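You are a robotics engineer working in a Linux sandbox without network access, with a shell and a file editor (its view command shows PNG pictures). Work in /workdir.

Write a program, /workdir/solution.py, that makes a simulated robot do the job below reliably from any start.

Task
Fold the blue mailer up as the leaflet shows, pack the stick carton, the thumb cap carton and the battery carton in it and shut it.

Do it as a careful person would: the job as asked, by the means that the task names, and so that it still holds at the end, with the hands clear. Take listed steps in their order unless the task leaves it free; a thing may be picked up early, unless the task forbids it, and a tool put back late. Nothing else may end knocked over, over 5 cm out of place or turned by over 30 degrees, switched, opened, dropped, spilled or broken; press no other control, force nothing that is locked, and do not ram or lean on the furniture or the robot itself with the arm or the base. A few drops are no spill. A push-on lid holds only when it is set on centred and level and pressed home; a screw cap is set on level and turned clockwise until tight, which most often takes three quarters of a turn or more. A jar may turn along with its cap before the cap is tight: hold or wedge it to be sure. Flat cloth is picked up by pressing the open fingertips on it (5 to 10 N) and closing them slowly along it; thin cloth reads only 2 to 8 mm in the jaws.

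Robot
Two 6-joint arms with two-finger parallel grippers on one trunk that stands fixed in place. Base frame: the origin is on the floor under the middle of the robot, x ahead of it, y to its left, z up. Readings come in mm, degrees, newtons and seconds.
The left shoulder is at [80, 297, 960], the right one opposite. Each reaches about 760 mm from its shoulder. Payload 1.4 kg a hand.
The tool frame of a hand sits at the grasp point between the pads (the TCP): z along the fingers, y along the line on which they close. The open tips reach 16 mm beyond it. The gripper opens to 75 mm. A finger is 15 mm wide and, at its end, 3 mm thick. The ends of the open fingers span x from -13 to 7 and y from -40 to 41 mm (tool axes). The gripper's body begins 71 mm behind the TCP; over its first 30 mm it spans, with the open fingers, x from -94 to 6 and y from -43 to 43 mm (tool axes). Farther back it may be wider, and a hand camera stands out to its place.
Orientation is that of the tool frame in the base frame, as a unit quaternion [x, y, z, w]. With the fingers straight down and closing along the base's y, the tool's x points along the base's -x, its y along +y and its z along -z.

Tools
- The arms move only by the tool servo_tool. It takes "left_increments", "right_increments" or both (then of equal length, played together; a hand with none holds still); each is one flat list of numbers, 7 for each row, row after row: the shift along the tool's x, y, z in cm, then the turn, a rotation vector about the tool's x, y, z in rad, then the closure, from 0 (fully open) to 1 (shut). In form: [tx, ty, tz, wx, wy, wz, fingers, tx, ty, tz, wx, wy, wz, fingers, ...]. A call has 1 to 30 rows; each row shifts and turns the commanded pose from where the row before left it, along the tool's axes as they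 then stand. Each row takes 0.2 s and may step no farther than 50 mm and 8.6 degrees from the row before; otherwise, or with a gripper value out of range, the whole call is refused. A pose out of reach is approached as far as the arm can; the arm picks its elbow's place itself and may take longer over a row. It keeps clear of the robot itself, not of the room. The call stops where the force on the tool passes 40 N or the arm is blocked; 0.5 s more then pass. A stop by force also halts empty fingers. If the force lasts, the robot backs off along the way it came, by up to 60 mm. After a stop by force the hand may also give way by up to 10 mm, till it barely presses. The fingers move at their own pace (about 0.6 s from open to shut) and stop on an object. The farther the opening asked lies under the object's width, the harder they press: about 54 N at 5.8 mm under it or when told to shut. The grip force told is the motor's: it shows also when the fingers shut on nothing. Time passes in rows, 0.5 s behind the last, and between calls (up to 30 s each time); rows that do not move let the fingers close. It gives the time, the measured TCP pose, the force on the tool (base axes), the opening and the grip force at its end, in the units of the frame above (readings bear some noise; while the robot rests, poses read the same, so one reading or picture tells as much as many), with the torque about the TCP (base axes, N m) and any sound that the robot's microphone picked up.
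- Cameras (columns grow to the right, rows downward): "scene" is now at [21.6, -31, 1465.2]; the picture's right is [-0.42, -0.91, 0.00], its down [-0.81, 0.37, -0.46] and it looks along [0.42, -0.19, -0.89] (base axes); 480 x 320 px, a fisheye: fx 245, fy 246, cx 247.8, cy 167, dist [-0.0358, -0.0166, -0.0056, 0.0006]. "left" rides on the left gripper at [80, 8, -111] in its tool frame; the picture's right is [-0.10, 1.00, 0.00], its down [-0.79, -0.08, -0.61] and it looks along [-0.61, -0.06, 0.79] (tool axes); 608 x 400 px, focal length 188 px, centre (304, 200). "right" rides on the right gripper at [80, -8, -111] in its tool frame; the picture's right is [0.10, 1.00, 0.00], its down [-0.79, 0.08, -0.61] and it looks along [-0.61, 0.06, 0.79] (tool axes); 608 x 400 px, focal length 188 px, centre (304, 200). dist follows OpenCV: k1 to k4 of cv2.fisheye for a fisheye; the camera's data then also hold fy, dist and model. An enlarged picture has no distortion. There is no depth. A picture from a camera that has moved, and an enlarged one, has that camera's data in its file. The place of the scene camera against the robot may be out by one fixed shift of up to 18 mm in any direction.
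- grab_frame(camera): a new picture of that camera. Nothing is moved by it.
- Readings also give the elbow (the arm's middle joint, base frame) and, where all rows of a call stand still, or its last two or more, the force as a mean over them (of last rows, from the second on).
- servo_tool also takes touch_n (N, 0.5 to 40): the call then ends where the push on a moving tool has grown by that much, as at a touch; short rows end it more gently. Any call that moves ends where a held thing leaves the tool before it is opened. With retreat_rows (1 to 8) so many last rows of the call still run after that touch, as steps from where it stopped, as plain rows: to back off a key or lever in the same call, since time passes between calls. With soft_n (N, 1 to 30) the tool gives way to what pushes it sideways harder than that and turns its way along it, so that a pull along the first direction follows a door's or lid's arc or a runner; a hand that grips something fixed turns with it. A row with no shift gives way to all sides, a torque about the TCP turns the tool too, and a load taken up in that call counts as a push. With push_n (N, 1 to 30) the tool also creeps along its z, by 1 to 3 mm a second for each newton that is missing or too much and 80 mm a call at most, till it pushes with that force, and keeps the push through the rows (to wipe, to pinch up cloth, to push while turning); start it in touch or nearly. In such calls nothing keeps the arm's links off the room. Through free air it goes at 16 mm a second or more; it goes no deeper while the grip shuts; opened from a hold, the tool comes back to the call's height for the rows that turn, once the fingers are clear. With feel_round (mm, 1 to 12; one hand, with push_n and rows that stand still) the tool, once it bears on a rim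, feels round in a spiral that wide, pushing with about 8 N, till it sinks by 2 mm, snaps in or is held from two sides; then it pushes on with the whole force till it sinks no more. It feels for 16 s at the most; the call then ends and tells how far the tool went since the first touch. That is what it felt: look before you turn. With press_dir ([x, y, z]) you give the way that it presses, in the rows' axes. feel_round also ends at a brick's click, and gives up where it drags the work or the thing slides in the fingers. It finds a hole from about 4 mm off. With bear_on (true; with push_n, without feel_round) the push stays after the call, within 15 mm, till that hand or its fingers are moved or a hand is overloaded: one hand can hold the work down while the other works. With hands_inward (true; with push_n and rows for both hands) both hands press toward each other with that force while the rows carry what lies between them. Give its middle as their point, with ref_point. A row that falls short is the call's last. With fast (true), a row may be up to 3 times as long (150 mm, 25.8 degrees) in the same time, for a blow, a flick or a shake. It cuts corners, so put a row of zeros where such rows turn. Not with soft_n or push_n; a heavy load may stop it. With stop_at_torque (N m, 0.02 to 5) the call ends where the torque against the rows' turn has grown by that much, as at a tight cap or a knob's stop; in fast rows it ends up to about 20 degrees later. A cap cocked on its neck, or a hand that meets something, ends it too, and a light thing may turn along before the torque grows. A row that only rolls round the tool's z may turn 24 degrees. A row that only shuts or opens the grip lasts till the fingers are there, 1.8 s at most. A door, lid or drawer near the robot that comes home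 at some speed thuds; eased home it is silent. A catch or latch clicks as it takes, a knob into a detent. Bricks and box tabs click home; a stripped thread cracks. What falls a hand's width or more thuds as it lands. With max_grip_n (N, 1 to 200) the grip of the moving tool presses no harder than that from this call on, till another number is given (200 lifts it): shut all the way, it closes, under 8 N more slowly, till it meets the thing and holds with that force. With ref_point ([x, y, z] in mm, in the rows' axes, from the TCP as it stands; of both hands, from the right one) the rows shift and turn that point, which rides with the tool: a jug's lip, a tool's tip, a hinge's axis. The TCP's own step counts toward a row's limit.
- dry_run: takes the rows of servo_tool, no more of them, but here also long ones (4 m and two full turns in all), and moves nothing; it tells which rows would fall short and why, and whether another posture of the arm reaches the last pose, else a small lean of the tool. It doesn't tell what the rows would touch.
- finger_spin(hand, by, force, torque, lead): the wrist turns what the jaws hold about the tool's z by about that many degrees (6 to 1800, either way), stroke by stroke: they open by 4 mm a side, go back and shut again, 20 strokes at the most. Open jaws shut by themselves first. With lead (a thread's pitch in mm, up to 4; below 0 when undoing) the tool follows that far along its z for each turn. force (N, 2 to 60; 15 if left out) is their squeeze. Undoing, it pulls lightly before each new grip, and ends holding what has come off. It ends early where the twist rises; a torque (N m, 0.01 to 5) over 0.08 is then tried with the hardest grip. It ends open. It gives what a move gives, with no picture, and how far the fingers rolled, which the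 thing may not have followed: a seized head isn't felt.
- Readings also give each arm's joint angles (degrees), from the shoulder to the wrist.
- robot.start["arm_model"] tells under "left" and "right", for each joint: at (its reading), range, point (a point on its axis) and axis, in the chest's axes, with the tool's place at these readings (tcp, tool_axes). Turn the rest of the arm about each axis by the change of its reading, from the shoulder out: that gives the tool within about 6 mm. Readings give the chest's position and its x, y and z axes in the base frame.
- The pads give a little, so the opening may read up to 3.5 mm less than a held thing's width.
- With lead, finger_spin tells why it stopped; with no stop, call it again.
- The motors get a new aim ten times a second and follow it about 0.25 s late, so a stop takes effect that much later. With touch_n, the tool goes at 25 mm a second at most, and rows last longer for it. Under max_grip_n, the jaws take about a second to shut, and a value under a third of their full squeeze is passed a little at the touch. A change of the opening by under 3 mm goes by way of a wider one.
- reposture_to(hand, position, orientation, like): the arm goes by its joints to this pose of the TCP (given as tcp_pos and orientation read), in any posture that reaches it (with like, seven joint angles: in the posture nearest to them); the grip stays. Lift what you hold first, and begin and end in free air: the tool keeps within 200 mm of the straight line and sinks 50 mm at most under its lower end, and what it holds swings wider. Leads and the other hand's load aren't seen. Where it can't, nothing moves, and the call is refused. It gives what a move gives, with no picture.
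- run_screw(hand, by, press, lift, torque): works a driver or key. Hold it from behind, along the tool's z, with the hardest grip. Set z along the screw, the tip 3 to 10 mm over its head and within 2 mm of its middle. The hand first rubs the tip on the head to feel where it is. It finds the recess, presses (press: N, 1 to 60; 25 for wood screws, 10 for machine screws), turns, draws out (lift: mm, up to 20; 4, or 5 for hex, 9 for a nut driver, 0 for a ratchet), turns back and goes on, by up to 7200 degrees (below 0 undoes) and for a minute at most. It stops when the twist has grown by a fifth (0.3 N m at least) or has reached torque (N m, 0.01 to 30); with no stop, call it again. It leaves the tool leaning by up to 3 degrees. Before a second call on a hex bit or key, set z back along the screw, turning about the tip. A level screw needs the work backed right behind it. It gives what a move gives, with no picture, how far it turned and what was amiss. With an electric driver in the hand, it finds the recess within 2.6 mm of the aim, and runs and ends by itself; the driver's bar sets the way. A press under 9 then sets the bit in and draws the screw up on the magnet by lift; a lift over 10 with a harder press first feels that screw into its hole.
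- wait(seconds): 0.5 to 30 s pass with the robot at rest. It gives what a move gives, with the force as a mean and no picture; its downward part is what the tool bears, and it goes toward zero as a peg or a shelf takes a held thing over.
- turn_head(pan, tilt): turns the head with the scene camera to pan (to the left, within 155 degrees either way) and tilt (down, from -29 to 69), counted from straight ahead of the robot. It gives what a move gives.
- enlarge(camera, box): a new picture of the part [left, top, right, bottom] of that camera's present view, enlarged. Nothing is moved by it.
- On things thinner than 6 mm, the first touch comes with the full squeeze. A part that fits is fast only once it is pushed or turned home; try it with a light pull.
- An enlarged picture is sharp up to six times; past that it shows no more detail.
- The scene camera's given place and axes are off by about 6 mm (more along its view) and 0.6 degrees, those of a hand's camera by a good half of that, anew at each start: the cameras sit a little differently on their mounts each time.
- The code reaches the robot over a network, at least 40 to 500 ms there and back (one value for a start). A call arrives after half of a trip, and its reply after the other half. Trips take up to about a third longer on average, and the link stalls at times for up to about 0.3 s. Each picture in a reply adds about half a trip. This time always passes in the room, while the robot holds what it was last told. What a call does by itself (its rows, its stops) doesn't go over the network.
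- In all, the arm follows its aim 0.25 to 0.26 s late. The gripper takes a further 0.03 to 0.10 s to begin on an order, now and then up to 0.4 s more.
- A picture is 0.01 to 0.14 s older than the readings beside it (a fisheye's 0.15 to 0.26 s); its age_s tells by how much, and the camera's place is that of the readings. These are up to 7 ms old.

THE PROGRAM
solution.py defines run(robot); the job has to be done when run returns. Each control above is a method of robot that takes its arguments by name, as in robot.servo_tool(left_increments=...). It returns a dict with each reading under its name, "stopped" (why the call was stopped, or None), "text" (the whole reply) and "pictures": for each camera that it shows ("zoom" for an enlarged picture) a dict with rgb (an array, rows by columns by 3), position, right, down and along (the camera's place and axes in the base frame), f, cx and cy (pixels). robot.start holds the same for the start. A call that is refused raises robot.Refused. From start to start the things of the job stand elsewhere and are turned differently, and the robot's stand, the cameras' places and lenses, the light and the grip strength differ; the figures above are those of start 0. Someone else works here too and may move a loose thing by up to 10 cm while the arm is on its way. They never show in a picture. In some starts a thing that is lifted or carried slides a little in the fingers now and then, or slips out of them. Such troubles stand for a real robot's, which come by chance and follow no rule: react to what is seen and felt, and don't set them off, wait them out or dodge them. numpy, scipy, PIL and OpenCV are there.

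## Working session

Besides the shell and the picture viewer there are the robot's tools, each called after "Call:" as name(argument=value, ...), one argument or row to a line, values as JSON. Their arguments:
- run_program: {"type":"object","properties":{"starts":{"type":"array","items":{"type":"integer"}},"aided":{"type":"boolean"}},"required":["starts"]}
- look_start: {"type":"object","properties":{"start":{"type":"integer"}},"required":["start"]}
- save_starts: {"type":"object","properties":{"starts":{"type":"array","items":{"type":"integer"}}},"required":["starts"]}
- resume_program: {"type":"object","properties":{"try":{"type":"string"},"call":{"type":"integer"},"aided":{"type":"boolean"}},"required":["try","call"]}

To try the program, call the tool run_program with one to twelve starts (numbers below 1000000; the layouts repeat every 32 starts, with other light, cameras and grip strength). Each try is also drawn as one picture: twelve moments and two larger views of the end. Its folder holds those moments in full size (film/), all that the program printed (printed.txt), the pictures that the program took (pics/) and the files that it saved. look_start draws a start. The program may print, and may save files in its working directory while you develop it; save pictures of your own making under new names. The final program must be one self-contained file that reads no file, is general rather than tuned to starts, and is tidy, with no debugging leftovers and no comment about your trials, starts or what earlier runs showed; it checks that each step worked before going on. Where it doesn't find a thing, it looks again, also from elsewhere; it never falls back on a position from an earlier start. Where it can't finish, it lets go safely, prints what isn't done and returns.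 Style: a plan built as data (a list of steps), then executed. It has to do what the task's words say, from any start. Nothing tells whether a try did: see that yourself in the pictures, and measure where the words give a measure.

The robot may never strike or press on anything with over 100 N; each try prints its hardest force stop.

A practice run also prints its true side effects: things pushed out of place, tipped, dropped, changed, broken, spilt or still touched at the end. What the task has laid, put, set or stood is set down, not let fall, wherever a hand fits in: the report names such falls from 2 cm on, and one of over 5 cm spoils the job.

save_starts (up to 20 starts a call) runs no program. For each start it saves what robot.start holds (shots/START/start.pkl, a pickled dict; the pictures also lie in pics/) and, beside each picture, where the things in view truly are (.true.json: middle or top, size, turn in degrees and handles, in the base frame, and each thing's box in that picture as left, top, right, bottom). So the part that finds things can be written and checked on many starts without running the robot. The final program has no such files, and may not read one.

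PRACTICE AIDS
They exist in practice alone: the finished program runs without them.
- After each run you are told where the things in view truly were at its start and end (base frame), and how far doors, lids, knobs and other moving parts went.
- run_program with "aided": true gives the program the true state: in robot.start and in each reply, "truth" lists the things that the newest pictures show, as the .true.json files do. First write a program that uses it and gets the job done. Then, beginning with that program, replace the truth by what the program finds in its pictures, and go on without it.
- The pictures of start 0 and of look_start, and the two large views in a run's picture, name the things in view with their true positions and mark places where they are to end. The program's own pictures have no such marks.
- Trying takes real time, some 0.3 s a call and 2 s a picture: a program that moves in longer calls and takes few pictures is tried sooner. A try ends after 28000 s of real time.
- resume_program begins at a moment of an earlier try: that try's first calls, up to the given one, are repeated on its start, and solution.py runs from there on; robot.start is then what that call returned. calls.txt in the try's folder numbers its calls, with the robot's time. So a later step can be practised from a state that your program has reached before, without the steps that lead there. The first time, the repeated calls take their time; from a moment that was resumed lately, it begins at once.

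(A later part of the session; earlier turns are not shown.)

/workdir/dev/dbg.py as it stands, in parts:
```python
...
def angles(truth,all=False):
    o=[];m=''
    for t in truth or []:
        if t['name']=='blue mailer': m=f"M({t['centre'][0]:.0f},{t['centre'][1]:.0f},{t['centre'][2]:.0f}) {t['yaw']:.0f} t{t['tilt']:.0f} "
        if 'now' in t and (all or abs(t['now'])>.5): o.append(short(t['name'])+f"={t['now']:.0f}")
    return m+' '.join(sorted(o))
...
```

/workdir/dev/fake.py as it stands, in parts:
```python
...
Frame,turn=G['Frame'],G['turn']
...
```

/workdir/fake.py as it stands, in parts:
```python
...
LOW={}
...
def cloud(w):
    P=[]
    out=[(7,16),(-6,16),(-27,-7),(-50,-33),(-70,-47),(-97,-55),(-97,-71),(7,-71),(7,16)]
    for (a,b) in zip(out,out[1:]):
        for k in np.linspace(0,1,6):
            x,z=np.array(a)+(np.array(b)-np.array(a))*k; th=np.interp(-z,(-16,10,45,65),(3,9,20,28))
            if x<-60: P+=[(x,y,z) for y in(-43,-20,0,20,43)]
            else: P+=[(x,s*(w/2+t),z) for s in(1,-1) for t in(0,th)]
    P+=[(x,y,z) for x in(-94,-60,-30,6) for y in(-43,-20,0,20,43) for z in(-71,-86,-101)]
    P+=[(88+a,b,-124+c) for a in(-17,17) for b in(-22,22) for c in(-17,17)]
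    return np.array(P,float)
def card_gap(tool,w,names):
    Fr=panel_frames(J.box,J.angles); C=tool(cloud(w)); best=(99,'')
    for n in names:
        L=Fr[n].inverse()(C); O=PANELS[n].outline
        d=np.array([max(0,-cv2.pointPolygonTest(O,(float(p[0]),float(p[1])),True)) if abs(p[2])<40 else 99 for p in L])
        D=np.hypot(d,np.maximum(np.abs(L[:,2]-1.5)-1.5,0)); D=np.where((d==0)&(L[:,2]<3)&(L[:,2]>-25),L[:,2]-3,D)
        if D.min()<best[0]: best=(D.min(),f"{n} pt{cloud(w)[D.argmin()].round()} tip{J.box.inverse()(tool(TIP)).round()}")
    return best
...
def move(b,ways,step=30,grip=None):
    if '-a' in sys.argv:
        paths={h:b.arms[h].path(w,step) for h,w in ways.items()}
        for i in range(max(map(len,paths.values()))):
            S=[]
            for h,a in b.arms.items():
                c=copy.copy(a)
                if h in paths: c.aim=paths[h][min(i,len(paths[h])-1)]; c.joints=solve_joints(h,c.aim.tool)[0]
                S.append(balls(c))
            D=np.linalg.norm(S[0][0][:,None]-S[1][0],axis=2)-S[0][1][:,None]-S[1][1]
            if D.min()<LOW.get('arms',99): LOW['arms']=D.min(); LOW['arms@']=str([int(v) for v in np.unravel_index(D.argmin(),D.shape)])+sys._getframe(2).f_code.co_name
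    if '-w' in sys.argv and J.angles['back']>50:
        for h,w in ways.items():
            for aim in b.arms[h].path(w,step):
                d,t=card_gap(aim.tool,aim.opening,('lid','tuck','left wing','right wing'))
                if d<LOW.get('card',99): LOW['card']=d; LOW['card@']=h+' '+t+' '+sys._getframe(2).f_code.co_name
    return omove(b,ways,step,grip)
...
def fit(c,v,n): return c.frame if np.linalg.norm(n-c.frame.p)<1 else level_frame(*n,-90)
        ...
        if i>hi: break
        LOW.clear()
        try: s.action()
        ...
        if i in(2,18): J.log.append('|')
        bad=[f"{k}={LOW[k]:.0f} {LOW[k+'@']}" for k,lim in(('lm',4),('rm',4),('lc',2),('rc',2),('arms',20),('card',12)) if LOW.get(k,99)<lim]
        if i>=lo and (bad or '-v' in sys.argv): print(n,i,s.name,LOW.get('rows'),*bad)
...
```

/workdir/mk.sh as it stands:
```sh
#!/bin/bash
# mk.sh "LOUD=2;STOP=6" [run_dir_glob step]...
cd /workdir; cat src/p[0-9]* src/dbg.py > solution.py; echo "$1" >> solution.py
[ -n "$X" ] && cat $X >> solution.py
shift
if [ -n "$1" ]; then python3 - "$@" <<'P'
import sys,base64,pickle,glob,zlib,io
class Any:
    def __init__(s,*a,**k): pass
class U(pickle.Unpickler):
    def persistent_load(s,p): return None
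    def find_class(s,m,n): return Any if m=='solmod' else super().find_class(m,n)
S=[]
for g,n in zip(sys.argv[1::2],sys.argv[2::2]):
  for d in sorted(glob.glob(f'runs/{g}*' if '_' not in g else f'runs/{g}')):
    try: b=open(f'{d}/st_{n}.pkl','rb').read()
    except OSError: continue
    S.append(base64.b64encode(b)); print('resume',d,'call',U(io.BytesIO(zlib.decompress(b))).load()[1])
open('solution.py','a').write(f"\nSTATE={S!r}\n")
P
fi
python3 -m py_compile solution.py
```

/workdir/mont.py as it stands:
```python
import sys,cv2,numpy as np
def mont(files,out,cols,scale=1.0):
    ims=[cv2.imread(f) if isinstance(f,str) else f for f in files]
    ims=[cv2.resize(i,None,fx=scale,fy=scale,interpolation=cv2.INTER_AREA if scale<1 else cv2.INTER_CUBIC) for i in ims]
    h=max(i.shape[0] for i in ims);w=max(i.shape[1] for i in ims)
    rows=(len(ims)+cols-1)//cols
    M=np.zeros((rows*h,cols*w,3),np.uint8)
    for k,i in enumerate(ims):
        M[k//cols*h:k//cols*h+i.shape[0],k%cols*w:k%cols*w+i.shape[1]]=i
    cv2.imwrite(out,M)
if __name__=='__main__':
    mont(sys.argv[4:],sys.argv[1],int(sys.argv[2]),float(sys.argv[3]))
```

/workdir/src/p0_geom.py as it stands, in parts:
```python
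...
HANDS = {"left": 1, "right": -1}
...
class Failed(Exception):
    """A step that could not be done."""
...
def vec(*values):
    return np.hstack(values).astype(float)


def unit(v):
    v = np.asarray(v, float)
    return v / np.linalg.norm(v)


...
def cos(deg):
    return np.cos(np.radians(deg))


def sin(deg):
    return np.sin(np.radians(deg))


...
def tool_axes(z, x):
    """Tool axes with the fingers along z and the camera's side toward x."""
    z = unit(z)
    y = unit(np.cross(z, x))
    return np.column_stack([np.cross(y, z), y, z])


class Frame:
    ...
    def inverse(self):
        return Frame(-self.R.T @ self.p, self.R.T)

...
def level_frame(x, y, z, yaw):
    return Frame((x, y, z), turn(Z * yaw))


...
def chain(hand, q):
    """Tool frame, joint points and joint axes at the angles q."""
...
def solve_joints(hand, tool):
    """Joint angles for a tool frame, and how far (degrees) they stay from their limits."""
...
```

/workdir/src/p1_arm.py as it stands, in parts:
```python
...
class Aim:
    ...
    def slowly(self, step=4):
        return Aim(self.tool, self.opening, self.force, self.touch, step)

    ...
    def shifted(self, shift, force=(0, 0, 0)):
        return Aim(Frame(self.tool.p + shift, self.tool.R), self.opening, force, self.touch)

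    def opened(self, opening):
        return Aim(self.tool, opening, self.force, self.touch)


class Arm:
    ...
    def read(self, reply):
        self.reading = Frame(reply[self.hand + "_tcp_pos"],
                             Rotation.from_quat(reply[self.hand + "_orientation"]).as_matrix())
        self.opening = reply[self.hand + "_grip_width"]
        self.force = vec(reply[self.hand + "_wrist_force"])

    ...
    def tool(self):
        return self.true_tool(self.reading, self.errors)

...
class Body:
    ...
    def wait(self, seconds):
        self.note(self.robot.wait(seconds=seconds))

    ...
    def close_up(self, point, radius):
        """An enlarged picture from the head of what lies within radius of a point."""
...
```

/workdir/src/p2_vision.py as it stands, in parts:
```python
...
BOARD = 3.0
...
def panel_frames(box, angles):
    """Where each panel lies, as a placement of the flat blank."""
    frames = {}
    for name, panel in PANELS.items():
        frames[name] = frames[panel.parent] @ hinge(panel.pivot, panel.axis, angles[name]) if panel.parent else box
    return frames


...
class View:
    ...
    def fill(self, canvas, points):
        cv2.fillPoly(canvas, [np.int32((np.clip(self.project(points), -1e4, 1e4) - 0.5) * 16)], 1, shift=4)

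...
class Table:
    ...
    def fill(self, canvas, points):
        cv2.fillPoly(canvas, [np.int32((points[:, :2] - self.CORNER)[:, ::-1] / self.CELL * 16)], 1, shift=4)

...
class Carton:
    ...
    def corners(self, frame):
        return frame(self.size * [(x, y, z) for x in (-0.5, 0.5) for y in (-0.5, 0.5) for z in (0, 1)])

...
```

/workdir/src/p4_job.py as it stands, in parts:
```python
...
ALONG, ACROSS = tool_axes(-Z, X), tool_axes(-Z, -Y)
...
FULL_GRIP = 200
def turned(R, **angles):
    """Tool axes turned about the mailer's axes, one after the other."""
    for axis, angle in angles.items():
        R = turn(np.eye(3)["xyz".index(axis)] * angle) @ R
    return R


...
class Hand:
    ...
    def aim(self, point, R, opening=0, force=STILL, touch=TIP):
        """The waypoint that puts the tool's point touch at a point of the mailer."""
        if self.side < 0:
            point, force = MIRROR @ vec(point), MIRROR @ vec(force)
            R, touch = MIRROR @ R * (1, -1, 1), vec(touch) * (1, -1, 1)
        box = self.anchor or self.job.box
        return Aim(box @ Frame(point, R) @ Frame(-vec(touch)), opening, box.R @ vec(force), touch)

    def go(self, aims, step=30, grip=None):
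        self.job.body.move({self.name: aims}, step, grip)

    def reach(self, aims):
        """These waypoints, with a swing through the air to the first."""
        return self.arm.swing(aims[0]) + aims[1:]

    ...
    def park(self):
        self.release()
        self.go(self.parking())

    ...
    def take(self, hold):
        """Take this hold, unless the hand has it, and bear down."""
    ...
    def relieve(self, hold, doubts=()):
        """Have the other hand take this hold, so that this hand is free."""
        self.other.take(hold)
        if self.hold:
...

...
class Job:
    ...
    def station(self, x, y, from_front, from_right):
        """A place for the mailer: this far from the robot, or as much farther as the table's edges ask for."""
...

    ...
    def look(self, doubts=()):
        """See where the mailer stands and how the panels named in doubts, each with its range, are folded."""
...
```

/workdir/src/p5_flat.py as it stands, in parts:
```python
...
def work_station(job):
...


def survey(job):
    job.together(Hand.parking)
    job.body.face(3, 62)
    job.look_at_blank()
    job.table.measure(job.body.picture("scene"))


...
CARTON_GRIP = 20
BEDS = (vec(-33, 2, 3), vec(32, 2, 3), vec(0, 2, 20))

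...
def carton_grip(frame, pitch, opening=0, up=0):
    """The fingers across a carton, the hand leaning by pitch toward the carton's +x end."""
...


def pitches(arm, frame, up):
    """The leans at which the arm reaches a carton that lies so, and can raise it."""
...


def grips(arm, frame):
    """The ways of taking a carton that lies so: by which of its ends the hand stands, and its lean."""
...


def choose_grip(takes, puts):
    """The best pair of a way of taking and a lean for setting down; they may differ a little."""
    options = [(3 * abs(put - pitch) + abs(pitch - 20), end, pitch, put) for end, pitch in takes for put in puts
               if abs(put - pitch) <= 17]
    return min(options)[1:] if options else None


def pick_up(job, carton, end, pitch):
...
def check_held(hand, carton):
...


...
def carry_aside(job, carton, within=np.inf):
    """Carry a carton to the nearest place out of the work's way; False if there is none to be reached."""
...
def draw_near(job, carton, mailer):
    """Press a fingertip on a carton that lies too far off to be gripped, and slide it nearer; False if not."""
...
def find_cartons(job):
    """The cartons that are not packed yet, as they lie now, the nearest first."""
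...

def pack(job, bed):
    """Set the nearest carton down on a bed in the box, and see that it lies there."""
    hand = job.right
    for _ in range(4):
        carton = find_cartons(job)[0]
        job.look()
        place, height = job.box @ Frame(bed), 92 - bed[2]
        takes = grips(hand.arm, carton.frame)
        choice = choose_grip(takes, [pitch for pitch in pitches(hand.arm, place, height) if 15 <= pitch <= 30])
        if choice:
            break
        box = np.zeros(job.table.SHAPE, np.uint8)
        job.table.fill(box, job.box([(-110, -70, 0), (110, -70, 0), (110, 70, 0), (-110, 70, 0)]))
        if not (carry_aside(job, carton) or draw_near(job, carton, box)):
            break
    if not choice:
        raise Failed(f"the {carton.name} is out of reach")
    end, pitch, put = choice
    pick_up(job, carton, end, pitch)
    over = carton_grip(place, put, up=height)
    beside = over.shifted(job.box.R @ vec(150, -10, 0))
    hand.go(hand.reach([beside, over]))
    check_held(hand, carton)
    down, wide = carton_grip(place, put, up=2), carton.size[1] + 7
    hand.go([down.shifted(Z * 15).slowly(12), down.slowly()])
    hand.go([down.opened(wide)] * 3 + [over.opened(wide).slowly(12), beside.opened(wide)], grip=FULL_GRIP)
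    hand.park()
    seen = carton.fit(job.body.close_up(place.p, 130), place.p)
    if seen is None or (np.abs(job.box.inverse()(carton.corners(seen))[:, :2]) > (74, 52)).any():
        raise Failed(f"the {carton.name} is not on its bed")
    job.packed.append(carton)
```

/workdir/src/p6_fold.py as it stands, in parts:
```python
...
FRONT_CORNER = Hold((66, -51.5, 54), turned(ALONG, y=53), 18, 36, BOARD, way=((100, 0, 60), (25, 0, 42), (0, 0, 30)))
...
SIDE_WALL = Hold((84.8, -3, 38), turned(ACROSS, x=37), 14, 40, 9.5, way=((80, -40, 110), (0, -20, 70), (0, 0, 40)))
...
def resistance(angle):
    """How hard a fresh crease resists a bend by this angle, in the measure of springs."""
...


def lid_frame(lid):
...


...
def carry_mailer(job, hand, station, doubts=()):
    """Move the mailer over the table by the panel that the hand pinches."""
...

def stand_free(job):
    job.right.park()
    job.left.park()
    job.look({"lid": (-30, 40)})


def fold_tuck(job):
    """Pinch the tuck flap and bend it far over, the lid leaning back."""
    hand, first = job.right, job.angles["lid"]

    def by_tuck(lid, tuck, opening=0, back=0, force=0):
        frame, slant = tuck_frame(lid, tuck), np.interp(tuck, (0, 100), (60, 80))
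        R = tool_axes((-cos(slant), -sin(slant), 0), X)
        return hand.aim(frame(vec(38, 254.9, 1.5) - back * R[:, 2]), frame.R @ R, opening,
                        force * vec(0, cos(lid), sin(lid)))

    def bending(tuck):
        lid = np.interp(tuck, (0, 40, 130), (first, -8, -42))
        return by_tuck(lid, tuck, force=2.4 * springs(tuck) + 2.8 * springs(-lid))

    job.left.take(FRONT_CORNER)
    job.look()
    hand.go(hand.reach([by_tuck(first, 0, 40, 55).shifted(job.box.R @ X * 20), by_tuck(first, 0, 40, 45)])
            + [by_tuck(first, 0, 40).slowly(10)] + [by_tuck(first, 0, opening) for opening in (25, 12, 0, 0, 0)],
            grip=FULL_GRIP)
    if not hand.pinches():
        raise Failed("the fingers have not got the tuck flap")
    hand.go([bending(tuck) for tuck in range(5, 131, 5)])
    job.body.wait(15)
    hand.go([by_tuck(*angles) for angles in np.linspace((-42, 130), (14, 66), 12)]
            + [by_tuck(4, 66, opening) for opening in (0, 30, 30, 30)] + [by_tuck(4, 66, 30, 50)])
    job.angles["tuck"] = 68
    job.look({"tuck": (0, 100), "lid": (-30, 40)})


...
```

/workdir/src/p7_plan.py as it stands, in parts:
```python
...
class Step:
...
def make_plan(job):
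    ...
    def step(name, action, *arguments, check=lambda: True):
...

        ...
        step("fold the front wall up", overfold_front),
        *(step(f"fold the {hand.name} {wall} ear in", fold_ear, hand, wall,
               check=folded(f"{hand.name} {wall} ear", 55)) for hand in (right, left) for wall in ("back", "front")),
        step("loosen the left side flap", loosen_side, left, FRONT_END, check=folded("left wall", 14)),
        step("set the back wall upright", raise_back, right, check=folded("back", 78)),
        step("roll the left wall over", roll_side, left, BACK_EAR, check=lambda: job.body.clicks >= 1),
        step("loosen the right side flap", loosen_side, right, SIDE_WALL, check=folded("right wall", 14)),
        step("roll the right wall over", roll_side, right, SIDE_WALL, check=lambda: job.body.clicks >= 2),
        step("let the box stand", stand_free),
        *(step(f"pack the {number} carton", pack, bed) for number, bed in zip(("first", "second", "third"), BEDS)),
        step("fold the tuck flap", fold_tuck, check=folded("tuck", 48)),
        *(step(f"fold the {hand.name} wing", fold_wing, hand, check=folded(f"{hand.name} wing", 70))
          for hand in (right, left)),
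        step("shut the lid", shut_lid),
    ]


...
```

Call:
resume_program(
  try="096_start21",
  call=171,
  aided=true,
)

```text
start 21: the program ran to its end; ended at 592 s after 43 calls; force stops 0; side effects: none; picture: runs/097_start21/film.png
truly, at the start (base frame, mm): blue mailer middle [283.0, 149.0, 741.0], turned -88.0 degrees; stick carton middle [270.0, -143.0, 748.0], turned 121.0 degrees; blue mailer inside top [287.0, 150.0, 743.0], turned -88.0 degrees; thumb cap carton middle [556.0, -120.0, 748.0], turned 6.0 degrees; battery carton middle [453.0, -123.0, 748.0], turned 61.0 degrees; blue mailer back wall middle [370.0, 153.0, 741.0], turned to -0.0 degrees (shut 90.0, open 0.0); blue mailer front wall middle [196.0, 146.0, 741.0], turned to -0.0 degrees (shut 90.0, open 0.0); blue mailer left outer wall middle [277.0, 273.0, 741.0], turned to -0.0 degrees (shut 90.0, open 0.0); blue mailer left back ear middle [364.0, 261.0, 741.0], turned to 0.0 degrees (shut 90.0, open 0.0); blue mailer right outer wall middle [288.0, 25.0, 741.0], turned to -0.0 degrees (shut 90.0, open 0.0); blue mailer right back ear middle [373.0, 45.0, 741.0], turned to 0.0 degrees (shut 90.0, open 0.0); blue mailer left front ear middle [193.0, 253.0, 741.0], turned to -0.0 degrees (shut 90.0, open 0.0); blue mailer right front ear middle [202.0, 38.0, 741.0], turned to -0.0 degrees (shut 90.0, open 0.0); blue mailer left wall top middle [276.0, 312.0, 741.0], turned to -0.0 degrees (shut 90.0, open 0.0); blue mailer lid middle [455.0, 157.0, 741.0], turned to -0.0 degrees (shut 90.0, open 0.0); blue mailer right wall top middle [290.0, -13.0, 741.0], turned to -0.0 degrees (shut 90.0, open 0.0)
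truly, at the end (base frame, mm): blue mailer middle [387.0, 11.0, 741.0], turned -86.0 degrees; stick carton middle [616.0, -144.0, 748.0], turned 0.0 degrees; blue mailer inside top [391.0, 12.0, 743.0], turned -86.0 degrees; thumb cap carton middle [556.0, -120.0, 748.0], turned 6.0 degrees; battery carton middle [618.0, -74.0, 748.0], turned 0.0 degrees; yellow lead middle [302.0, 524.0, 743.0]; black lead middle [301.0, 618.0, 743.0]; blue mailer right lid wing middle [450.0, -87.0, 862.0], turned to 0.6 degrees (shut 90.0, open 0.0); blue mailer left lid wing middle [436.0, 118.0, 862.0], turned to 0.1 degrees (shut 90.0, open 0.0); blue mailer right wall top middle [394.0, -74.0, 813.0], turned to 88.2 degrees (shut 90.0, open 0.0); blue mailer right front ear middle [365.0, -75.0, 776.0], turned to 89.5 degrees (shut 90.0, open 0.0); blue mailer left wall top middle [381.0, 96.0, 813.0], turned to 88.7 degrees (shut 90.0, open 0.0); blue mailer right outer wall middle [394.0, -77.0, 777.0], turned to 89.6 degrees (shut 90.0, open 0.0); blue mailer right inner wall middle [393.0, -70.0, 778.0], turned to 91.3 degrees (shut 90.0, open 0.0); blue mailer left front ear middle [353.0, 94.0, 776.0], turned to 89.5 degrees (shut 90.0, open 0.0); blue mailer left outer wall middle [381.0, 100.0, 777.0], turned to 89.6 degrees (shut 90.0, open 0.0)
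truly, parts that move: blue mailer back wall turns from 90 (shut) to 0 (open) degrees: -0 at the start, -0 to 90.5 on the way, 88 at the end; blue mailer front wall turns from 90 (shut) to 0 (open) degrees: -0 at the start, -0 to 92.8 on the way, 90 at the end; blue mailer left outer wall turns from 90 (shut) to 0 (open) degrees: -0 at the start, -0 to 90.3 on the way, 89.6 at the end; blue mailer left back ear turns from 90 (shut) to 0 (open) degrees: 0 at the start, 0 to 141.5 on the way, 89.4 at the end; blue mailer right outer wall turns from 90 (shut) to 0 (open) degrees: -0 at the start, -1.3 to 90.3 on the way, 89.6 at the end; blue mailer right back ear turns from 90 (shut) to 0 (open) degrees: 0 at the start, 0 to 93.9 on the way, 89.4 at the end; blue mailer left front ear turns from 90 (shut) to 0 (open) degrees: -0 at the start, -12.2 to 167.7 on the way, 89.5 at the end; blue mailer right front ear turns from 90 (shut) to 0 (open) degrees: -0 at the start, -0 to 92.9 on the way, 89.5 at the end
END
```

```bash
cd /workdir; cat runs/097*/log.txt
```

```text
      173 l take  [ 2. -3. -2.] F [ 1. -1.  3.] w2.6 M(396,9,0) BW=65 FW=90 LBE=82 LFE=97 LOW=25 RBE=80 RFE=93
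      174 l bear_down  [ 3. -3. -4.] F [ 2. -1. 14.] w2.6 M(396,9,0) 
      175 r release  [-1.  1.  0.] F [-1.  3.  0.] w24.7 M(397,10,0) 
    look 176 e(-0,2,1) BW=66/65 mis1116
      177 r raise_back  [ 2.  1. -0.] F [ 1. -1.  1.] w2.1 M(398,10,1) RBE=91
      178 r raise_back  [1. 1. 1.] F [-0.  1.  4.] w2.1 M(398,10,1) BW=89
      179 r bear_down  [ 1. -2. -1.] F [-2. -0. 13.] w2.1 M(398,10,1) 
      180 l release  [-2. -4.  3.] F [-0. -1. -1.] w24.7 M(398,10,1) 
    look 181 e(-0,2,0) BW=90/90 FW=89/91 mis81
14 set the back wall upright c181 90s  M(398,10,1) 
      182 r bear_down  [ 1. -1. -2.] F [ 0.  1. 11.] w2.1 M(398,10,1) 
      183 l roll_side  [-1. -2.  1.] F [ 2.  1. -2.] w0.0 M(398,10,1) 
      185 l roll_side  [-4. -0.  2.] F [ 2. -2.  7.] w34.3 M(393,6,4) LBE=89 LFE=90 LIW=61 LOW=89 LWT=98
      186 l lock_side  [-4. -1. -2.] F [-1. -0. -2.] w12.7 M(393,5,4) LIW=110 LWT=69 RBE=94
   >> 187 heard: click
      187 l lock_side  [-2. -2.  2.] F [-1. -1. 21.] w9.6 M(393,6,4) LIW=91 LWT=89
      188 l lock_side  [-0. -0.  2.] F [-0.  0. -1.] w25.2 M(393,6,4) 
      190 l lock_side  [ 1. -2.  2.] F [-0. -1. -2.] w0.0 M(393,6,4) 
15 roll the left wall over c190 174s  M(393,6,4) 
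      191 l take  [-1. -1. -1.] F [-1.  1. -1.] w9.1 M(395,8,3) 
      192 l bear_down  [-2. -4. -4.] F [-1.  0. 14.] w8.8 M(395,8,3) 
      193 r release  [-1.  1.  2.] F [-1.  3. -0.] w25.2 M(394,8,3) RBE=80
    look 194 e(1,2,1)  mis0
      196 r loosen_side  [1. 1. 2.] F [ 2.  1. -3.] w0.0 M(389,5,4) t6 
      197 l loosen_side  [ 3. -6. -4.] F [ 1. -4. 15.] w8.6 M(389,9,4) RIW=6 ROW=11 RWT=6
    look 198 e(-0,3,0) ROW=9/11 mis0
      199 r loosen_side  [-1.  0.  4.] F [ 2.  1. -1.] w0.0 M(390,9,4) ROW=59
      200 r loosen_side  [ 1. -1.  1.] F [-0.  1. -2.] w0.0 M(390,9,4) RIW=1 RWT=1
    look 201 e(1,4,0) ROW=20/59 mis48
16 loosen the right side flap c201 256s  M(390,9,4) 
      202 l bear_down  [ 2. -1. -3.] F [-3.  4.  8.] w8.6 M(390,9,4) 
      203 r roll_side  [-1. -0.  1.] F [ 1. -0. -2.] w0.0 M(389,9,4) ROW=25
      205 r roll_side  [-3.  2.  0.] F [ 2. -2.  4.] w34.3 M(390,11,5) RBE=90 RIW=60 ROW=90 RWT=99
      206 r lock_side  [-1.  2. -0.] F [-1.  1. -1.] w13.3 M(389,11,4) RFE=90 RIW=109 RWT=70
   >> 207 heard: click
      207 r lock_side  [-1. -1. -1.] F [ 1. -1. 24.] w9.4 M(388,11,4) RIW=92 RWT=88
      208 r lock_side  [ 2. -1. -1.] F [-1.  1. -2.] w24.7 M(388,11,4) 
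      210 r lock_side  [-1.  0.  1.] F [ 0.  1. -1.] w0.0 M(388,11,4) 
17 roll the right wall over c210 332s  M(388,11,4) 
      211 r park  [-1. -1. -0.] F [ 0.  1. -1.] w0.0 M(388,11,4) 
      212 l release  [-0. -0.  2.] F [-2.  2.  1.] w31.7 M(387,11,4) 
      213 l park  [-0. -2. -0.] F [-1. -3. -1.] w0.0 M(387,11,4) 
    look 214 e(-0,3,0) L=-3/-0 mis0
18 let the box stand c214 349s  M(387,11,4) 
END 214 349s M(387,11,4) BW=88 FW=90 LBE=89 LFE=90 LIW=91 LOW=90 LWT=89 RBE=89 RFE=90 RIW=91 ROW=90 RWT=88
```

```bash
cd /workdir
python3 - <<'E'
p='src/p5_flat.py'; s=open(p).read()
s=s.replace('''def survey(job):''','''def packing_station(job):
    return job.station(392, 110, 75, 225) @ Frame(R=turn(Z * 25))


def survey(job):''')
s=s.replace('BEDS = (vec(-33, 2, 3), vec(32, 2, 3), vec(0, 2, 20))','BEDS = (vec(-27, 2, 3), vec(27, 2, 3), vec(0, 2, 20))')
s=s.replace('abs(pitch - 20), end','abs(pitch - 27), end')
a=s.index('def pack(job, bed):')
s=s[:a]+'''def pack(job, bed):
    """Set the nearest carton down on a bed in the box, and see that it lies there."""
    hand = job.right

    def place(pitch):
        return job.box @ level_frame(*bed + 1.5 * (pitch - 30) * Y, -90)

    for _ in range(4):
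        carton = find_cartons(job)[0]
        job.look({"lid": (-45, 10)})
        choice = choose_grip(grips(hand.arm, carton.frame),
                             [put for put in (20, 25, 30, 35) if put in pitches(hand.arm, place(put), 92 - bed[2])])
        if choice:
            break
        box = np.zeros(job.table.SHAPE, np.uint8)
        job.table.fill(box, job.box([(-110, -70, 0), (110, -70, 0), (110, 70, 0), (-110, 70, 0)]))
        if not (carry_aside(job, carton) or draw_near(job, carton, box)):
            break
    if not choice:
        raise Failed(f"the {carton.name} is out of reach")
    end, pitch, put = choice
    pick_up(job, carton, end, pitch)
    over = carton_grip(place(put), put, up=92 - bed[2])
    beside = over.shifted(job.box.R @ vec(205 - bed[0], -20, 0))
    hand.go(hand.reach([beside, over]))
    check_held(hand, carton)
    down = carton_grip(place(put), put, up=1 + carton.size[0] / 2 * sin(abs(put - pitch)))
    wide = carton.size[1] + 6
    hand.go([down.shifted(Z * 15).slowly(12), down.slowly()])
    hand.go([down.opened(wide)] * 3 + [over.opened(wide).slowly(12), beside.opened(wide)], grip=FULL_GRIP)
    hand.park()
    seen = carton.fit(job.body.close_up(place(put).p, 130), place(put).p)
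    if seen is None or (np.abs(job.box.inverse()(carton.corners(seen))[:, :2]) > (84, 56)).any():
        raise Failed(f"the {carton.name} is not on its bed")
    job.packed.append(carton)


'''
open(p,'w').write(s)
p='src/p6_fold.py'; s=open(p).read()
a=s.index('def stand_free('); b=s.index('def fold_tuck(')
s=s[:a]+'''def open_wide(job):
    """Bend the lid back to make room for the hand, and stand the box where the cartons can be put in."""
    hand = job.right

    def pushing(lid, force=0, gap=0):
        frame = lid_frame(lid)
        return hand.aim(frame((50, 187, BOARD + gap)), turned(ALONG, y=20, x=48 - lid / 5), 0, -force * frame.R[:, 2],
                        (3, 0, 16))

    hand.relieve(SIDE_WALL)
    hand.go(hand.reach([pushing(0, gap=25), pushing(0, gap=5)])
            + [pushing(-lid, 3 * resistance(lid)) for lid in range(0, 53, 4)], step=12)
    job.body.wait(2)
    hand.go([pushing(lid) for lid in (-40, -25, -10)] + [pushing(0, gap=25)])
    hand.park()
    job.angles["lid"] = -22
    carry_mailer(job, job.left, packing_station(job), {"lid": (-45, 10)})
    job.left.park()
    job.look({"lid": (-45, 10)})


'''+s[b:]
s=s.replace('(first, -8, -42))','(first, min(first, -8), -42))')
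open(p,'w').write(s)
p='src/p7_plan.py'; s=open(p).read()
s=s.replace('step("let the box stand", stand_free),','step("open the box wide", open_wide, check=lambda: job.angles["lid"] < -12),')
open(p,'w').write(s)
s=open('fake.py').read()
s=s.replace("    return np.array(P,float)","    P+=[(-44+34*cos(a),34*sin(a),z) for a in range(0,360,45) for z in(-120,-150,-180)]\n    return np.array(P,float)")
s=s.replace("def card_gap(tool,w,names):\n    Fr=panel_frames(J.box,J.angles); C=tool(cloud(w)); best=(99,'')","""def card_gap(tool,w,names,h):
    Fr=panel_frames(J.box,J.angles); C=tool(cloud(w)); best=(99,'')
    t,P,A=chain(h,solve_joints(h,tool)[0]); ax=A[4]*HANDS[h]; u=unit(np.cross(ax,A[3])); v=np.cross(ax,u)
    C=np.vstack([C]+[P[4]+ax*k+34*(u*cos(a)+v*sin(a)) for k in(30,65,100) for a in range(0,360,45)])""")
s=s.replace("pt{cloud(w)[D.argmin()].round()}","pt{tool.inverse()(C[D.argmin()]).round()}")
s=s.replace("('lid','tuck','left wing','right wing'))","('lid','tuck','left wing','right wing')+(('front','left inner','right inner','right wall') if 19<=J.stepno<=21 else ()),h)")
s=s.replace("        LOW.clear()","        LOW.clear(); J.stepno=i")
s=s.replace("J.angles['back']>50:","J.angles['back']>50 and J.stepno>=lo:")
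s=s.replace("('card',12))","('card',4))")
open('fake.py','w').write(s)
E
time python3 fake.py 21 -w -a -v 18:26
```

```text
21 18 open the box wide 89 lc=-0 [-85. -13.  51.] q[ 33.  17. 144.   6. 117.  52.] arms=5 [34, 18]open_wide card=-28 right lid pt[-6.  0. 16.] tip[ 47.  84. 129.] open_wide
21 19 pack the first carton 84 card=-28 right left inner pt[ 7. 28. -1.] tip[-27.  -3.  32.] pack
21 20 pack the second carton 85 card=-28 right right inner pt[-14. -28.   7.] tip[27. -3. 10.] pack
21 21 pack the third carton 92
21 22 fold the tuck flap 112 rm=-26 [142. -32. 199.] q[ 31.  66.  15. 114.  58. -78.] card=-25 right tuck pt[  7. -32. -19.] tip[ 38. 101. 195.] fold_tuck
21 23 fold the right wing 72 rm=-4 [180.  81. 180.] q[ 17.  73.  15.  92.  25. -91.] card=-28 right right wing pt[ 7. -8. 16.] tip[ 97.  96. 125.] fold_wing
21 24 fold the left wing 90 card=-25 left tuck pt[-81.  43. -50.] tip[-46.  46. 103.] fold_wing
21 25 shut the lid 188 rm=-53 [134.  88. 171.] q[ 20.  87.  15. 141.  15. -79.] lc=-22 [-90. -22.  90.] q[ 16.   3. 154.   8.  92.  44.] card=-28 right tuck pt[-23.  31.  -2.] tip[ 19.  76. 166.] shut_lid
21 c:w(494, -174) c:g(560, -174) c:o(614, -102) | |
real	0m9.905s
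user	0m9.519s
sys	0m0.197s
```

```bash
cd /workdir; python3 - <<'E'
s=open('fake.py').read()
s=s.replace("; D=np.where((d==0)&(L[:,2]<3)&(L[:,2]>-25),L[:,2]-3,D)","")
s=s.replace("np.linspace(0,1,6):","np.linspace(0,1,9):")
s=s.replace("if '-w' in sys.argv and J.angles['back']>50 and J.stepno>=lo:","if '-w' in sys.argv and J.angles['back']>50 and lo<=J.stepno<=21 and J.stepno!=18:")
open('fake.py','w').write(s)
p='src/p5_flat.py'; s=open(p).read()
s=s.replace('job.station(392, 110, 75, 225) @ Frame(R=turn(Z * 25))','job.station(405, 100, 70, 215) @ Frame(R=turn(Z * 22))')
open(p,'w').write(s)
p='src/p6_fold.py'; s=open(p).read()
s=s.replace('frame((50, 187, BOARD + gap)), turned(ALONG, y=20, x=48 - lid / 5)','frame((55, 187, BOARD + gap)), turned(ALONG, y=35, x=45 + lid / 5)')
s=s.replace('''    job.left.take(FRONT_CORNER)
    job.look()
    hand.go(hand.reach([by_tuck(first''','''    job.left.take(FRONT_CORNER)
    carry_mailer(job, job.left, work_station(job), {"lid": (-45, 10)})
    job.look({"lid": (-45, 10)})
    first = job.angles["lid"]
    hand.go(hand.reach([by_tuck(first''')
s=s.replace('''    hand, first = job.right, job.angles["lid"]

    def by_tuck''','''    hand = job.right

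    def by_tuck''')
open(p,'w').write(s)
E
time python3 fake.py 21 -w -a -v 18:26;  python3 fake.py -w 18:22 2>&1 | cut -c1-190
```

```text
21 18 open the box wide 89
21 19 pack the first carton 81
21 20 pack the second carton 84
21 21 pack the third carton 92
21 22 fold the tuck flap 126 rm=-24 [125.  81. 233.] q[ 17.  62.  15. 112.  56. -67.]
21 23 fold the right wing 68
21 24 fold the left wing 87
21 25 shut the lid 185 rm=-33 [134.  88. 171.] q[  3.  84.  15. 121.   9. -56.]
21 c:w(494, -174) c:g(560, -174) c:o(614, -102) | |
0 22 fold the tuck flap 126 rm=-24 [125.  81. 233.] q[ 17.  62.  15. 112.  56. -67.]
0 c:o(500, -224) c:w(494, -164) | | d:g(551, -104)
1 22 fold the tuck flap 126 rm=-24 [125.  81. 233.] q[ 17.  62.  15. 112.  56. -67.]
1 c:g(590, -140) c:w(620, -68) c:o(500, -140) | |
2 22 fold the tuck flap 126 rm=-24 [125.  81. 233.] q[ 17.  62.  15. 112.  56. -67.]
2 c:o(500, -254) | |
3 22 fold the tuck flap 126 rm=-24 [125.  81. 233.] q[ 17.  62.  15. 112.  56. -67.]
3 c:w(498, -214) c:g(516, -142) c:o(570, -214) | |
4 22 fold the tuck flap 126 rm=-24 [125.  81. 233.] q[ 17.  62.  15. 112.  56. -67.]
4 c:o(514, -168) d:g(567, -77) c:g(580, -168) d:w(610, 11) c:w(646, -168) | |
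5 22 fold the tuck flap 126 rm=-24 [125.  81. 233.] q[ 17.  62.  15. 112.  56. -67.]
5 c:w(502, -208) c:g(502, -136) c:o(574, -208) | |
6 22 fold the tuck flap 126 rm=-24 [125.  81. 233.] q[ 17.  62.  15. 112.  56. -67.]
6 c:o(526, -206) c:g(532, -134) c:w(598, -206) | |
7 22 fold the tuck flap 126 rm=-24 [125.  81. 233.] q[ 17.  62.  15. 112.  56. -67.]
7 c:w(496, -174) c:o(568, -174) c:g(604, -102) | |
8 22 fold the tuck flap 126 rm=-24 [125.  81. 233.] q[ 17.  62.  15. 112.  56. -67.]
8 c:w(494, -156) c:g(560, -156) c:o(626, -156) | |
9 22 fold the tuck flap 126 rm=-24 [125.  81. 233.] q[ 17.  62.  15. 112.  56. -67.]
9 c:o(508, -168) c:w(574, -168) d:g(575, -29) c:g(640, -168) | |
10 22 fold the tuck flap 127 rm=-22 [133.  74. 230.] q[ 19.  62.  15. 110.  55. -64.]
10 c:o(512, -88) c:w(584, -88) d:g(564, 22) c:g(650, -88) | |
11 22 fold the tuck flap 126 rm=-24 [125.  81. 233.] q[ 17.  62.  15. 112.  56. -67.]
11 c:o(502, -300) c:w(496, -228) | |
12 22 fold the tuck flap 126 rm=-24 [125.  81. 233.] q[ 17.  62.  15. 112.  56. -67.]
12 c:o(622, -206) c:w(496, -206) | |
13 22 fold the tuck flap 126 rm=-24 [125.  81. 233.] q[ 17.  62.  15. 112.  56. -67.]
13 c:g(494, -156) c:w(560, -156) d:o(437, -19) c:o(632, -156) | |
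14 22 fold the tuck flap 126 rm=-24 [125.  81. 233.] q[ 17.  62.  15. 112.  56. -67.]
14 c:g(492, -192) c:w(498, -120) c:o(558, -216) | |
15 22 fold the tuck flap 126 rm=-24 [125.  81. 233.] q[ 17.  62.  15. 112.  56. -67.]
15 c:o(500, -212) | |
16 22 fold the tuck flap 125 rm=-24 [131.  70. 229.] q[ 17.  63.  15. 112.  56. -67.]
16 c:w(588, -270) | | d:o(609, -187)
17 22 fold the tuck flap 126 rm=-24 [126.  81. 233.] q[ 18.  62.  15. 112.  56. -66.]
17 c:w(514, -108) d:o(567, -3) c:o(586, -108) | |
18 FAILED clear the cartons away there is no room for the cartons
18 20 pack the second carton 159 card=0 right right wing pt[-94. -43. -86.] tip[225. 117.  16.] draw_near
18 FAILED pack the third carton the thumb cap carton is out of reach
18 22 fold the tuck flap 126 rm=-22 [141.  47. 220.] q[ 18.  64.  15. 110.  56. -66.]
18 c:o(586, -94) | | d:w(585, -68)
19 22 fold the tuck flap 126 rm=-24 [125.  81. 233.] q[ 17.  62.  15. 112.  56. -67.]
19 c:o(500, -304) c:g(494, -232) | |
20 22 fold the tuck flap 126 rm=-24 [125.  81. 233.] q[ 17.  62.  15. 112.  56. -67.]
20 c:g(496, -142) c:o(562, -142) c:w(634, -142) | |
21 22 fold the tuck flap 126 rm=-24 [125.  81. 233.] q[ 17.  62.  15. 112.  56. -67.]
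21 c:w(494, -174) c:g(560, -174) c:o(614, -102) | |
22 22 fold the tuck flap 126 rm=-24 [125.  81. 233.] q[ 17.  62.  15. 112.  56. -67.]
22 c:o(586, -244) | |
23 22 fold the tuck flap 125 rm=-24 [130.  71. 229.] q[ 17.  62.  15. 112.  56. -67.]
23 | | d:g(585, -138)
24 22 fold the tuck flap 126 rm=-24 [125.  81. 233.] q[ 17.  62.  15. 112.  56. -67.]
24 | |
25 22 fold the tuck flap 126 rm=-24 [125.  81. 233.] q[ 17.  62.  15. 112.  56. -67.]
25 c:g(496, -206) c:o(562, -206) | |
26 22 fold the tuck flap 126 rm=-24 [125.  81. 233.] q[ 17.  62.  15. 112.  56. -67.]
26 c:o(502, -202) c:w(574, -202) | |
27 22 fold the tuck flap 126 rm=-23 [127.  80. 233.] q[ 19.  62.  15. 111.  55. -65.]
27 c:o(498, -100) c:g(672, -88) | |
28 22 fold the tuck flap 126 rm=-24 [125.  81. 233.] q[ 17.  62.  15. 112.  56. -67.]
28 c:w(496, -296) c:o(538, -236) c:g(562, -308) | |
29 22 fold the tuck flap 126 rm=-24 [125.  81. 233.] q[ 17.  62.  15. 112.  56. -67.]
29 c:w(608, -240) c:o(608, -156) | |
30 22 fold the tuck flap 126 rm=-24 [125.  81. 233.] q[ 17.  62.  15. 112.  56. -67.]
30 c:o(502, -116) c:w(574, -116) c:g(640, -116) | |
31 22 fold the tuck flap 126 rm=-24 [125.  81. 233.] q[ 17.  62.  15. 112.  56. -67.]
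31 c:o(502, -158) c:g(574, -158) c:w(616, -86) | |
real	0m7.386s
user	0m7.502s
sys	0m0.037s
```

```bash
cd /workdir; python3 - <<'E'
p='src/p6_fold.py'; s=open(p).read()
s=s.replace('''        R = tool_axes((-cos(slant), -sin(slant), 0), X)
        return hand.aim(frame(vec(38, 254.9, 1.5) - back * R[:, 2]), frame.R @ R, opening,
                        force * vec(0, cos(lid), sin(lid)))''','''        R = lid_frame(max(0, lid + tuck)).R @ tool_axes((-cos(slant), -sin(slant), 0), X)
        return hand.aim(frame((38, 254.9, 1.5)) - back * R[:, 2], R, opening, force * vec(0, cos(lid), sin(lid)))''')
s=s.replace('''    job.angles["tuck"] = 68
''','''    job.angles.update({"lid": 0, "tuck": 68})
''')
open(p,'w').write(s)
E
python3 fake.py 21 18 10 -a 18:26; ./mk.sh "LOUD=2;TRIES=1" 097 18
```

```text
21 22 fold the tuck flap 122 rm=0 [ 94. 101. 257.] q[ 22.  49.  30.  88.  62. -65.]
21 c:w(494, -174) c:g(560, -174) c:o(614, -102) | |
18 FAILED clear the cartons away there is no room for the cartons
18 FAILED pack the third carton the thumb cap carton is out of reach
18 22 fold the tuck flap 123 rm=-6 [113.  91. 252.] q[ 21.  58.  15.  94.  63. -63.]
18 c:o(586, -94) | | d:w(585, -68)
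10 22 fold the tuck flap 124 rm=-6 [ 94. 101. 257.] q[ 25.  57.  15.  94.  63. -62.]
10 c:o(512, -88) c:w(584, -88) d:g(564, 22) c:g(650, -88) | |
resume runs/097_start21 call 210
```

```bash
cd /workdir; grep -n "def fold_tuck" -A 34 src/p6_fold.py; for sl in 50 45 40; do sed -i -E "s/np.interp\(tuck, \(0, 100\), \([0-9]+, 80\)\)/np.interp(tuck, (0, 100), ($sl, 80))/" src/p6_fold.py; echo $sl; python3 fake.py 21 18 10 -a 22:22 | grep "22 fold"; done
```

```text
288:def fold_tuck(job):
289-    """Pinch the tuck flap and bend it far over, the lid leaning back."""
290-    hand = job.right
291-
292-    def by_tuck(lid, tuck, opening=0, back=0, force=0):
293-        frame, slant = tuck_frame(lid, tuck), np.interp(tuck, (0, 100), (60, 80))
294-        R = lid_frame(max(0, lid + tuck)).R @ tool_axes((-cos(slant), -sin(slant), 0), X)
295-        return hand.aim(frame((38, 254.9, 1.5)) - back * R[:, 2], R, opening, force * vec(0, cos(lid), sin(lid)))
296-
297-    def bending(tuck):
298-        lid = np.interp(tuck, (0, 40, 130), (first, min(first, -8), -42))
299-        return by_tuck(lid, tuck, force=2.4 * springs(tuck) + 2.8 * springs(-lid))
300-
301-    job.left.take(FRONT_CORNER)
302-    carry_mailer(job, job.left, work_station(job), {"lid": (-45, 10)})
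303-    job.look({"lid": (-45, 10)})
304-    first = job.angles["lid"]
305-    hand.go(hand.reach([by_tuck(first, 0, 40, 55).shifted(job.box.R @ X * 20), by_tuck(first, 0, 40, 45)])
306-            + [by_tuck(first, 0, 40).slowly(10)] + [by_tuck(first, 0, opening) for opening in (25, 12, 0, 0, 0)],
307-            grip=FULL_GRIP)
308-    if not hand.pinches():
309-        raise Failed("the fingers have not got the tuck flap")
310-    hand.go([bending(tuck) for tuck in range(5, 131, 5)])
311-    job.body.wait(15)
312-    hand.go([by_tuck(*angles) for angles in np.linspace((-42, 130), (14, 66), 12)]
313-            + [by_tuck(4, 66, opening) for opening in (0, 30, 30, 30)] + [by_tuck(4, 66, 30, 50)])
314-    job.angles.update({"lid": 0, "tuck": 68})
315-    job.look({"tuck": (0, 100), "lid": (-30, 40)})
316-
317-
318-def fold_wing(job, hand):
319-    """Push a wing of the lid round with one pad and squeeze it against the lid."""
320-    def pushing(angle, force=0, gap=0, shift=STILL):
321-        along, out = vec(cos(angle), -sin(angle), 0), vec(sin(angle), cos(angle), 0)
322-        gap += np.interp(angle, (0, 30, 90, 120), (9, 4, 1.5, 1.5))
50
18 22 fold the tuck flap 123 rm=-3 [119. 100. 250.] q[ 17.  59.  15.  91.  53. -66.]
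45
18 22 fold the tuck flap 120 rm=2 [ 81. 101. 238.] q[ 20.  54.  29.  77.  49. -63.]
40
```

```bash
cd /workdir; sed -i -E "s/np.interp\(tuck, \(0, 100\), \([0-9]+, 80\)\)/np.interp(tuck, (0, 100), (46, 80))/" src/p6_fold.py; ./mk.sh "LOUD=2;TRIES=1" 097 18
```

```text
resume runs/097_start21 call 210
```

Call:
resume_program(
  try="097_start21",
  call=210,
  aided=true,
)

```text
start 21: the program ran to its end; ended at 663 s after 45 calls; force stops 0; side effects: none; picture: runs/098_start21/film.png
truly, at the start (base frame, mm): blue mailer middle [283.0, 149.0, 741.0], turned -88.0 degrees; stick carton middle [270.0, -143.0, 748.0], turned 121.0 degrees; blue mailer inside top [287.0, 150.0, 743.0], turned -88.0 degrees; thumb cap carton middle [556.0, -120.0, 748.0], turned 6.0 degrees; battery carton middle [453.0, -123.0, 748.0], turned 61.0 degrees; blue mailer back wall middle [370.0, 153.0, 741.0], turned to -0.0 degrees (shut 90.0, open 0.0); blue mailer front wall middle [196.0, 146.0, 741.0], turned to -0.0 degrees (shut 90.0, open 0.0); blue mailer left outer wall middle [277.0, 273.0, 741.0], turned to -0.0 degrees (shut 90.0, open 0.0); blue mailer left back ear middle [364.0, 261.0, 741.0], turned to 0.0 degrees (shut 90.0, open 0.0); blue mailer right outer wall middle [288.0, 25.0, 741.0], turned to -0.0 degrees (shut 90.0, open 0.0); blue mailer right back ear middle [373.0, 45.0, 741.0], turned to 0.0 degrees (shut 90.0, open 0.0); blue mailer left front ear middle [193.0, 253.0, 741.0], turned to -0.0 degrees (shut 90.0, open 0.0); blue mailer right front ear middle [202.0, 38.0, 741.0], turned to -0.0 degrees (shut 90.0, open 0.0); blue mailer left wall top middle [276.0, 312.0, 741.0], turned to -0.0 degrees (shut 90.0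, open 0.0); blue mailer lid middle [455.0, 157.0, 741.0], turned to -0.0 degrees (shut 90.0, open 0.0); blue mailer right wall top middle [290.0, -13.0, 741.0], turned to -0.0 degrees (shut 90.0, open 0.0)
truly, at the end (base frame, mm): blue mailer middle [392.0, 96.0, 741.0], turned -70.0 degrees; stick carton middle [398.0, 70.0, 751.0], turned 21.0 degrees; blue mailer inside top [396.0, 98.0, 743.0], turned -70.0 degrees; thumb cap carton middle [378.0, 120.0, 751.0], turned 21.0 degrees; battery carton middle [618.0, -74.0, 748.0], turned 0.0 degrees; yellow lead middle [302.0, 524.0, 743.0]; blue mailer left lid wing middle [437.0, 222.0, 854.0], turned to 0.1 degrees (shut 90.0, open 0.0); black lead middle [301.0, 618.0, 743.0]; blue mailer left wall top middle [363.0, 177.0, 813.0], turned to 87.8 degrees (shut 90.0, open 0.0); blue mailer left outer wall middle [362.0, 180.0, 777.0], turned to 89.6 degrees (shut 90.0, open 0.0); blue mailer left back ear middle [394.0, 188.0, 778.0], turned to 89.4 degrees (shut 90.0, open 0.0); blue mailer left inner wall middle [365.0, 173.0, 778.0], turned to 91.6 degrees (shut 90.0, open 0.0); blue mailer left front ear middle [336.0, 167.0, 776.0], turned to 89.5 degrees (shut 90.0, open 0.0); blue mailer tuck flap middle [511.0, 139.0, 926.0], turned to 0.3 degrees (shut 90.0, open 0.0); blue mailer lid middle [472.0, 126.0, 855.0], turned to -23.2 degrees (shut 90.0, open 0.0); blue mailer back wall middle [445.0, 115.0, 777.0], turned to 83.1 degrees (shut 90.0, open 0.0)
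truly, parts that move: blue mailer back wall turns from 90 (shut) to 0 (open) degrees: -0 at the start, -0 to 90.5 on the way, 83.1 at the end; blue mailer front wall turns from 90 (shut) to 0 (open) degrees: -0 at the start, -0 to 90.6 on the way, 89.9 at the end; blue mailer left outer wall turns from 90 (shut) to 0 (open) degrees: -0 at the start, -0 to 90.3 on the way, 89.6 at the end; blue mailer left back ear turns from 90 (shut) to 0 (open) degrees: 0 at the start, 0 to 90 on the way, 89.4 at the end; blue mailer right outer wall turns from 90 (shut) to 0 (open) degrees: -0 at the start, -2.2 to 90.3 on the way, 89.6 at the end; blue mailer right back ear turns from 90 (shut) to 0 (open) degrees: 0 at the start, 0 to 93.9 on the way, 89.4 at the end; blue mailer left front ear turns from 90 (shut) to 0 (open) degrees: -0 at the start, -0 to 97.5 on the way, 89.5 at the end; blue mailer right front ear turns from 90 (shut) to 0 (open) degrees: -0 at the start, -0 to 92.8 on the way, 89.5 at the end
20 pack the second carton the stick carton is not on its bed
```

```bash
cd /workdir; cat runs/098*/log.txt
```

```text
      211 l bear_down  [ 3. -3. -4.] F [-1.  1.  9.] w8.6 M(388,11,4) BW=88 FW=90 LBE=90 LFE=90 LIW=91 LOW=90 LWT=90 RBE=89 RFE=90 RIW=91 ROW=90
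      212 r open_wide  [-0. -1. -3.] F [ 1. -4.  2.] w0.0 M(388,11,4) BW=83 L=-46
      214 r open_wide  [ 1. -0. -1.] F [-2.  4. -0.] w0.0 M(388,11,4) L=-24
      215 r park  [ 0. -1.  0.] F [-1. -0. -1.] w0.0 M(388,11,4) 
      216 l carry_mailer  [1. 0. 2.] F [-0. -2.  7.] w8.8 M(393,96,20) 
    look 217 e(0,4,0) L=-44/-24 mis2218
      218 l bear_down  [ 3. -2. -2.] F [-0. -2. 12.] w8.6 M(393,96,20) RWT=88
      219 l release  [1. 0. 4.] F [-2.  1.  0.] w31.7 M(392,96,20) 
      220 l park  [-0. -0.  0.] F [-0. -2. -1.] w0.0 M(392,96,20) 
    look 221 e(1,3,-0) L=-45/-23 mis2205
18 open the box wide c221 50s  M(392,96,20) 
      222 r park  [ 1. -0.  1.] F [-0. -0. -1.] w0.0 M(392,96,20) 
    look 229 e(1,3,0) L=-44/-23 mis2301
      230 r pick_up  [ 0. -1.  1.] F [-0. -3. -0.] w66.3 M(392,96,20) 
      232 r pick_up  [1. 0. 0.] F [-0. -4.  2.] w66.3 M(392,96,20) 
      233 r pick_up  [ 2. -0.  0.] F [-0.  3. -1.] w39.0 M(392,96,20) 
      234 r pack  [-1. -1.  2.] F [ 2. -4. -1.] w39.0 M(392,96,20) 
      235 r pack  [-1.  0. -1.] F [-0. -0.  1.] w39.0 M(392,96,20) 
      236 r pack  [ 0.  1. -1.] F [-0.  4. -0.] w46.0 M(392,96,20) 
      237 r park  [-3.  0. -1.] F [1. 2. 0.] w0.0 M(392,96,20) 
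19 pack the first carton c238 93s  M(392,96,20) 
      239 r park  [-2.  0. -1.] F [ 0.  2. -0.] w0.0 M(392,96,20) 
    look 244 e(1,3,0) L=-44/-23 mis4264
      245 r pick_up  [-0. -0.  2.] F [ 0. -8.  0.] w62.4 M(392,96,20) 
      247 r pick_up  [0. 1. 1.] F [-0. -1.  1.] w62.4 M(392,96,20) 
      248 r pick_up  [ 2.  0. -4.] F [ 0.  3. -1.] w35.6 M(392,96,20) 
      249 r pack  [ 0. -0. -3.] F [ 2. -5.  1.] w35.6 M(392,96,20) 
      250 r pack  [-1. -1. -1.] F [ 1. -2.  1.] w35.6 M(392,96,20) 
      251 r pack  [-2.  1. -2.] F [-1.  4. -0.] w41.6 M(392,96,20) 
      252 r park  [-2.  1. -2.] F [1. 3. 0.] w0.0 M(392,96,20) 
  ! failed 253 the stick carton is not on its bed ['pack:1222'] M(392,96,20) 
      254 r park  [-0. -3. -1.] F [-3. -2. -2.] w0.0 M(392,96,20) 
      255 l park  [-1.  0.  1.] F [-1.  0.  1.] w0.0 M(392,96,20) 
20 pack the second carton c255 146s the stick carton is not on its bed M(392,96,20) 
```

```bash
cd /workdir; ls runs/098*/pics/*.png; python3 mont.py m.png 3 0.9 $(ls runs/098*/pics/*zoom.png | sed -n '2p;7p;10p;11p') $(ls runs/098*/pics/*right.png|tail -2)
```

```text
runs/098_start21/pics/266_zoom.png
runs/098_start21/pics/270_zoom.png
runs/098_start21/pics/272_scene.png
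runs/098_start21/pics/273_zoom.png
runs/098_start21/pics/274_scene.png
runs/098_start21/pics/275_zoom.png
runs/098_start21/pics/276_scene.png
runs/098_start21/pics/277_zoom.png
runs/098_start21/pics/278_zoom.png
runs/098_start21/pics/280_right.png
runs/098_start21/pics/287_zoom.png
runs/098_start21/pics/289_scene.png
runs/098_start21/pics/290_zoom.png
runs/098_start21/pics/291_scene.png
runs/098_start21/pics/292_zoom.png
runs/098_start21/pics/293_zoom.png
runs/098_start21/pics/295_right.png
runs/098_start21/pics/302_zoom.png
```

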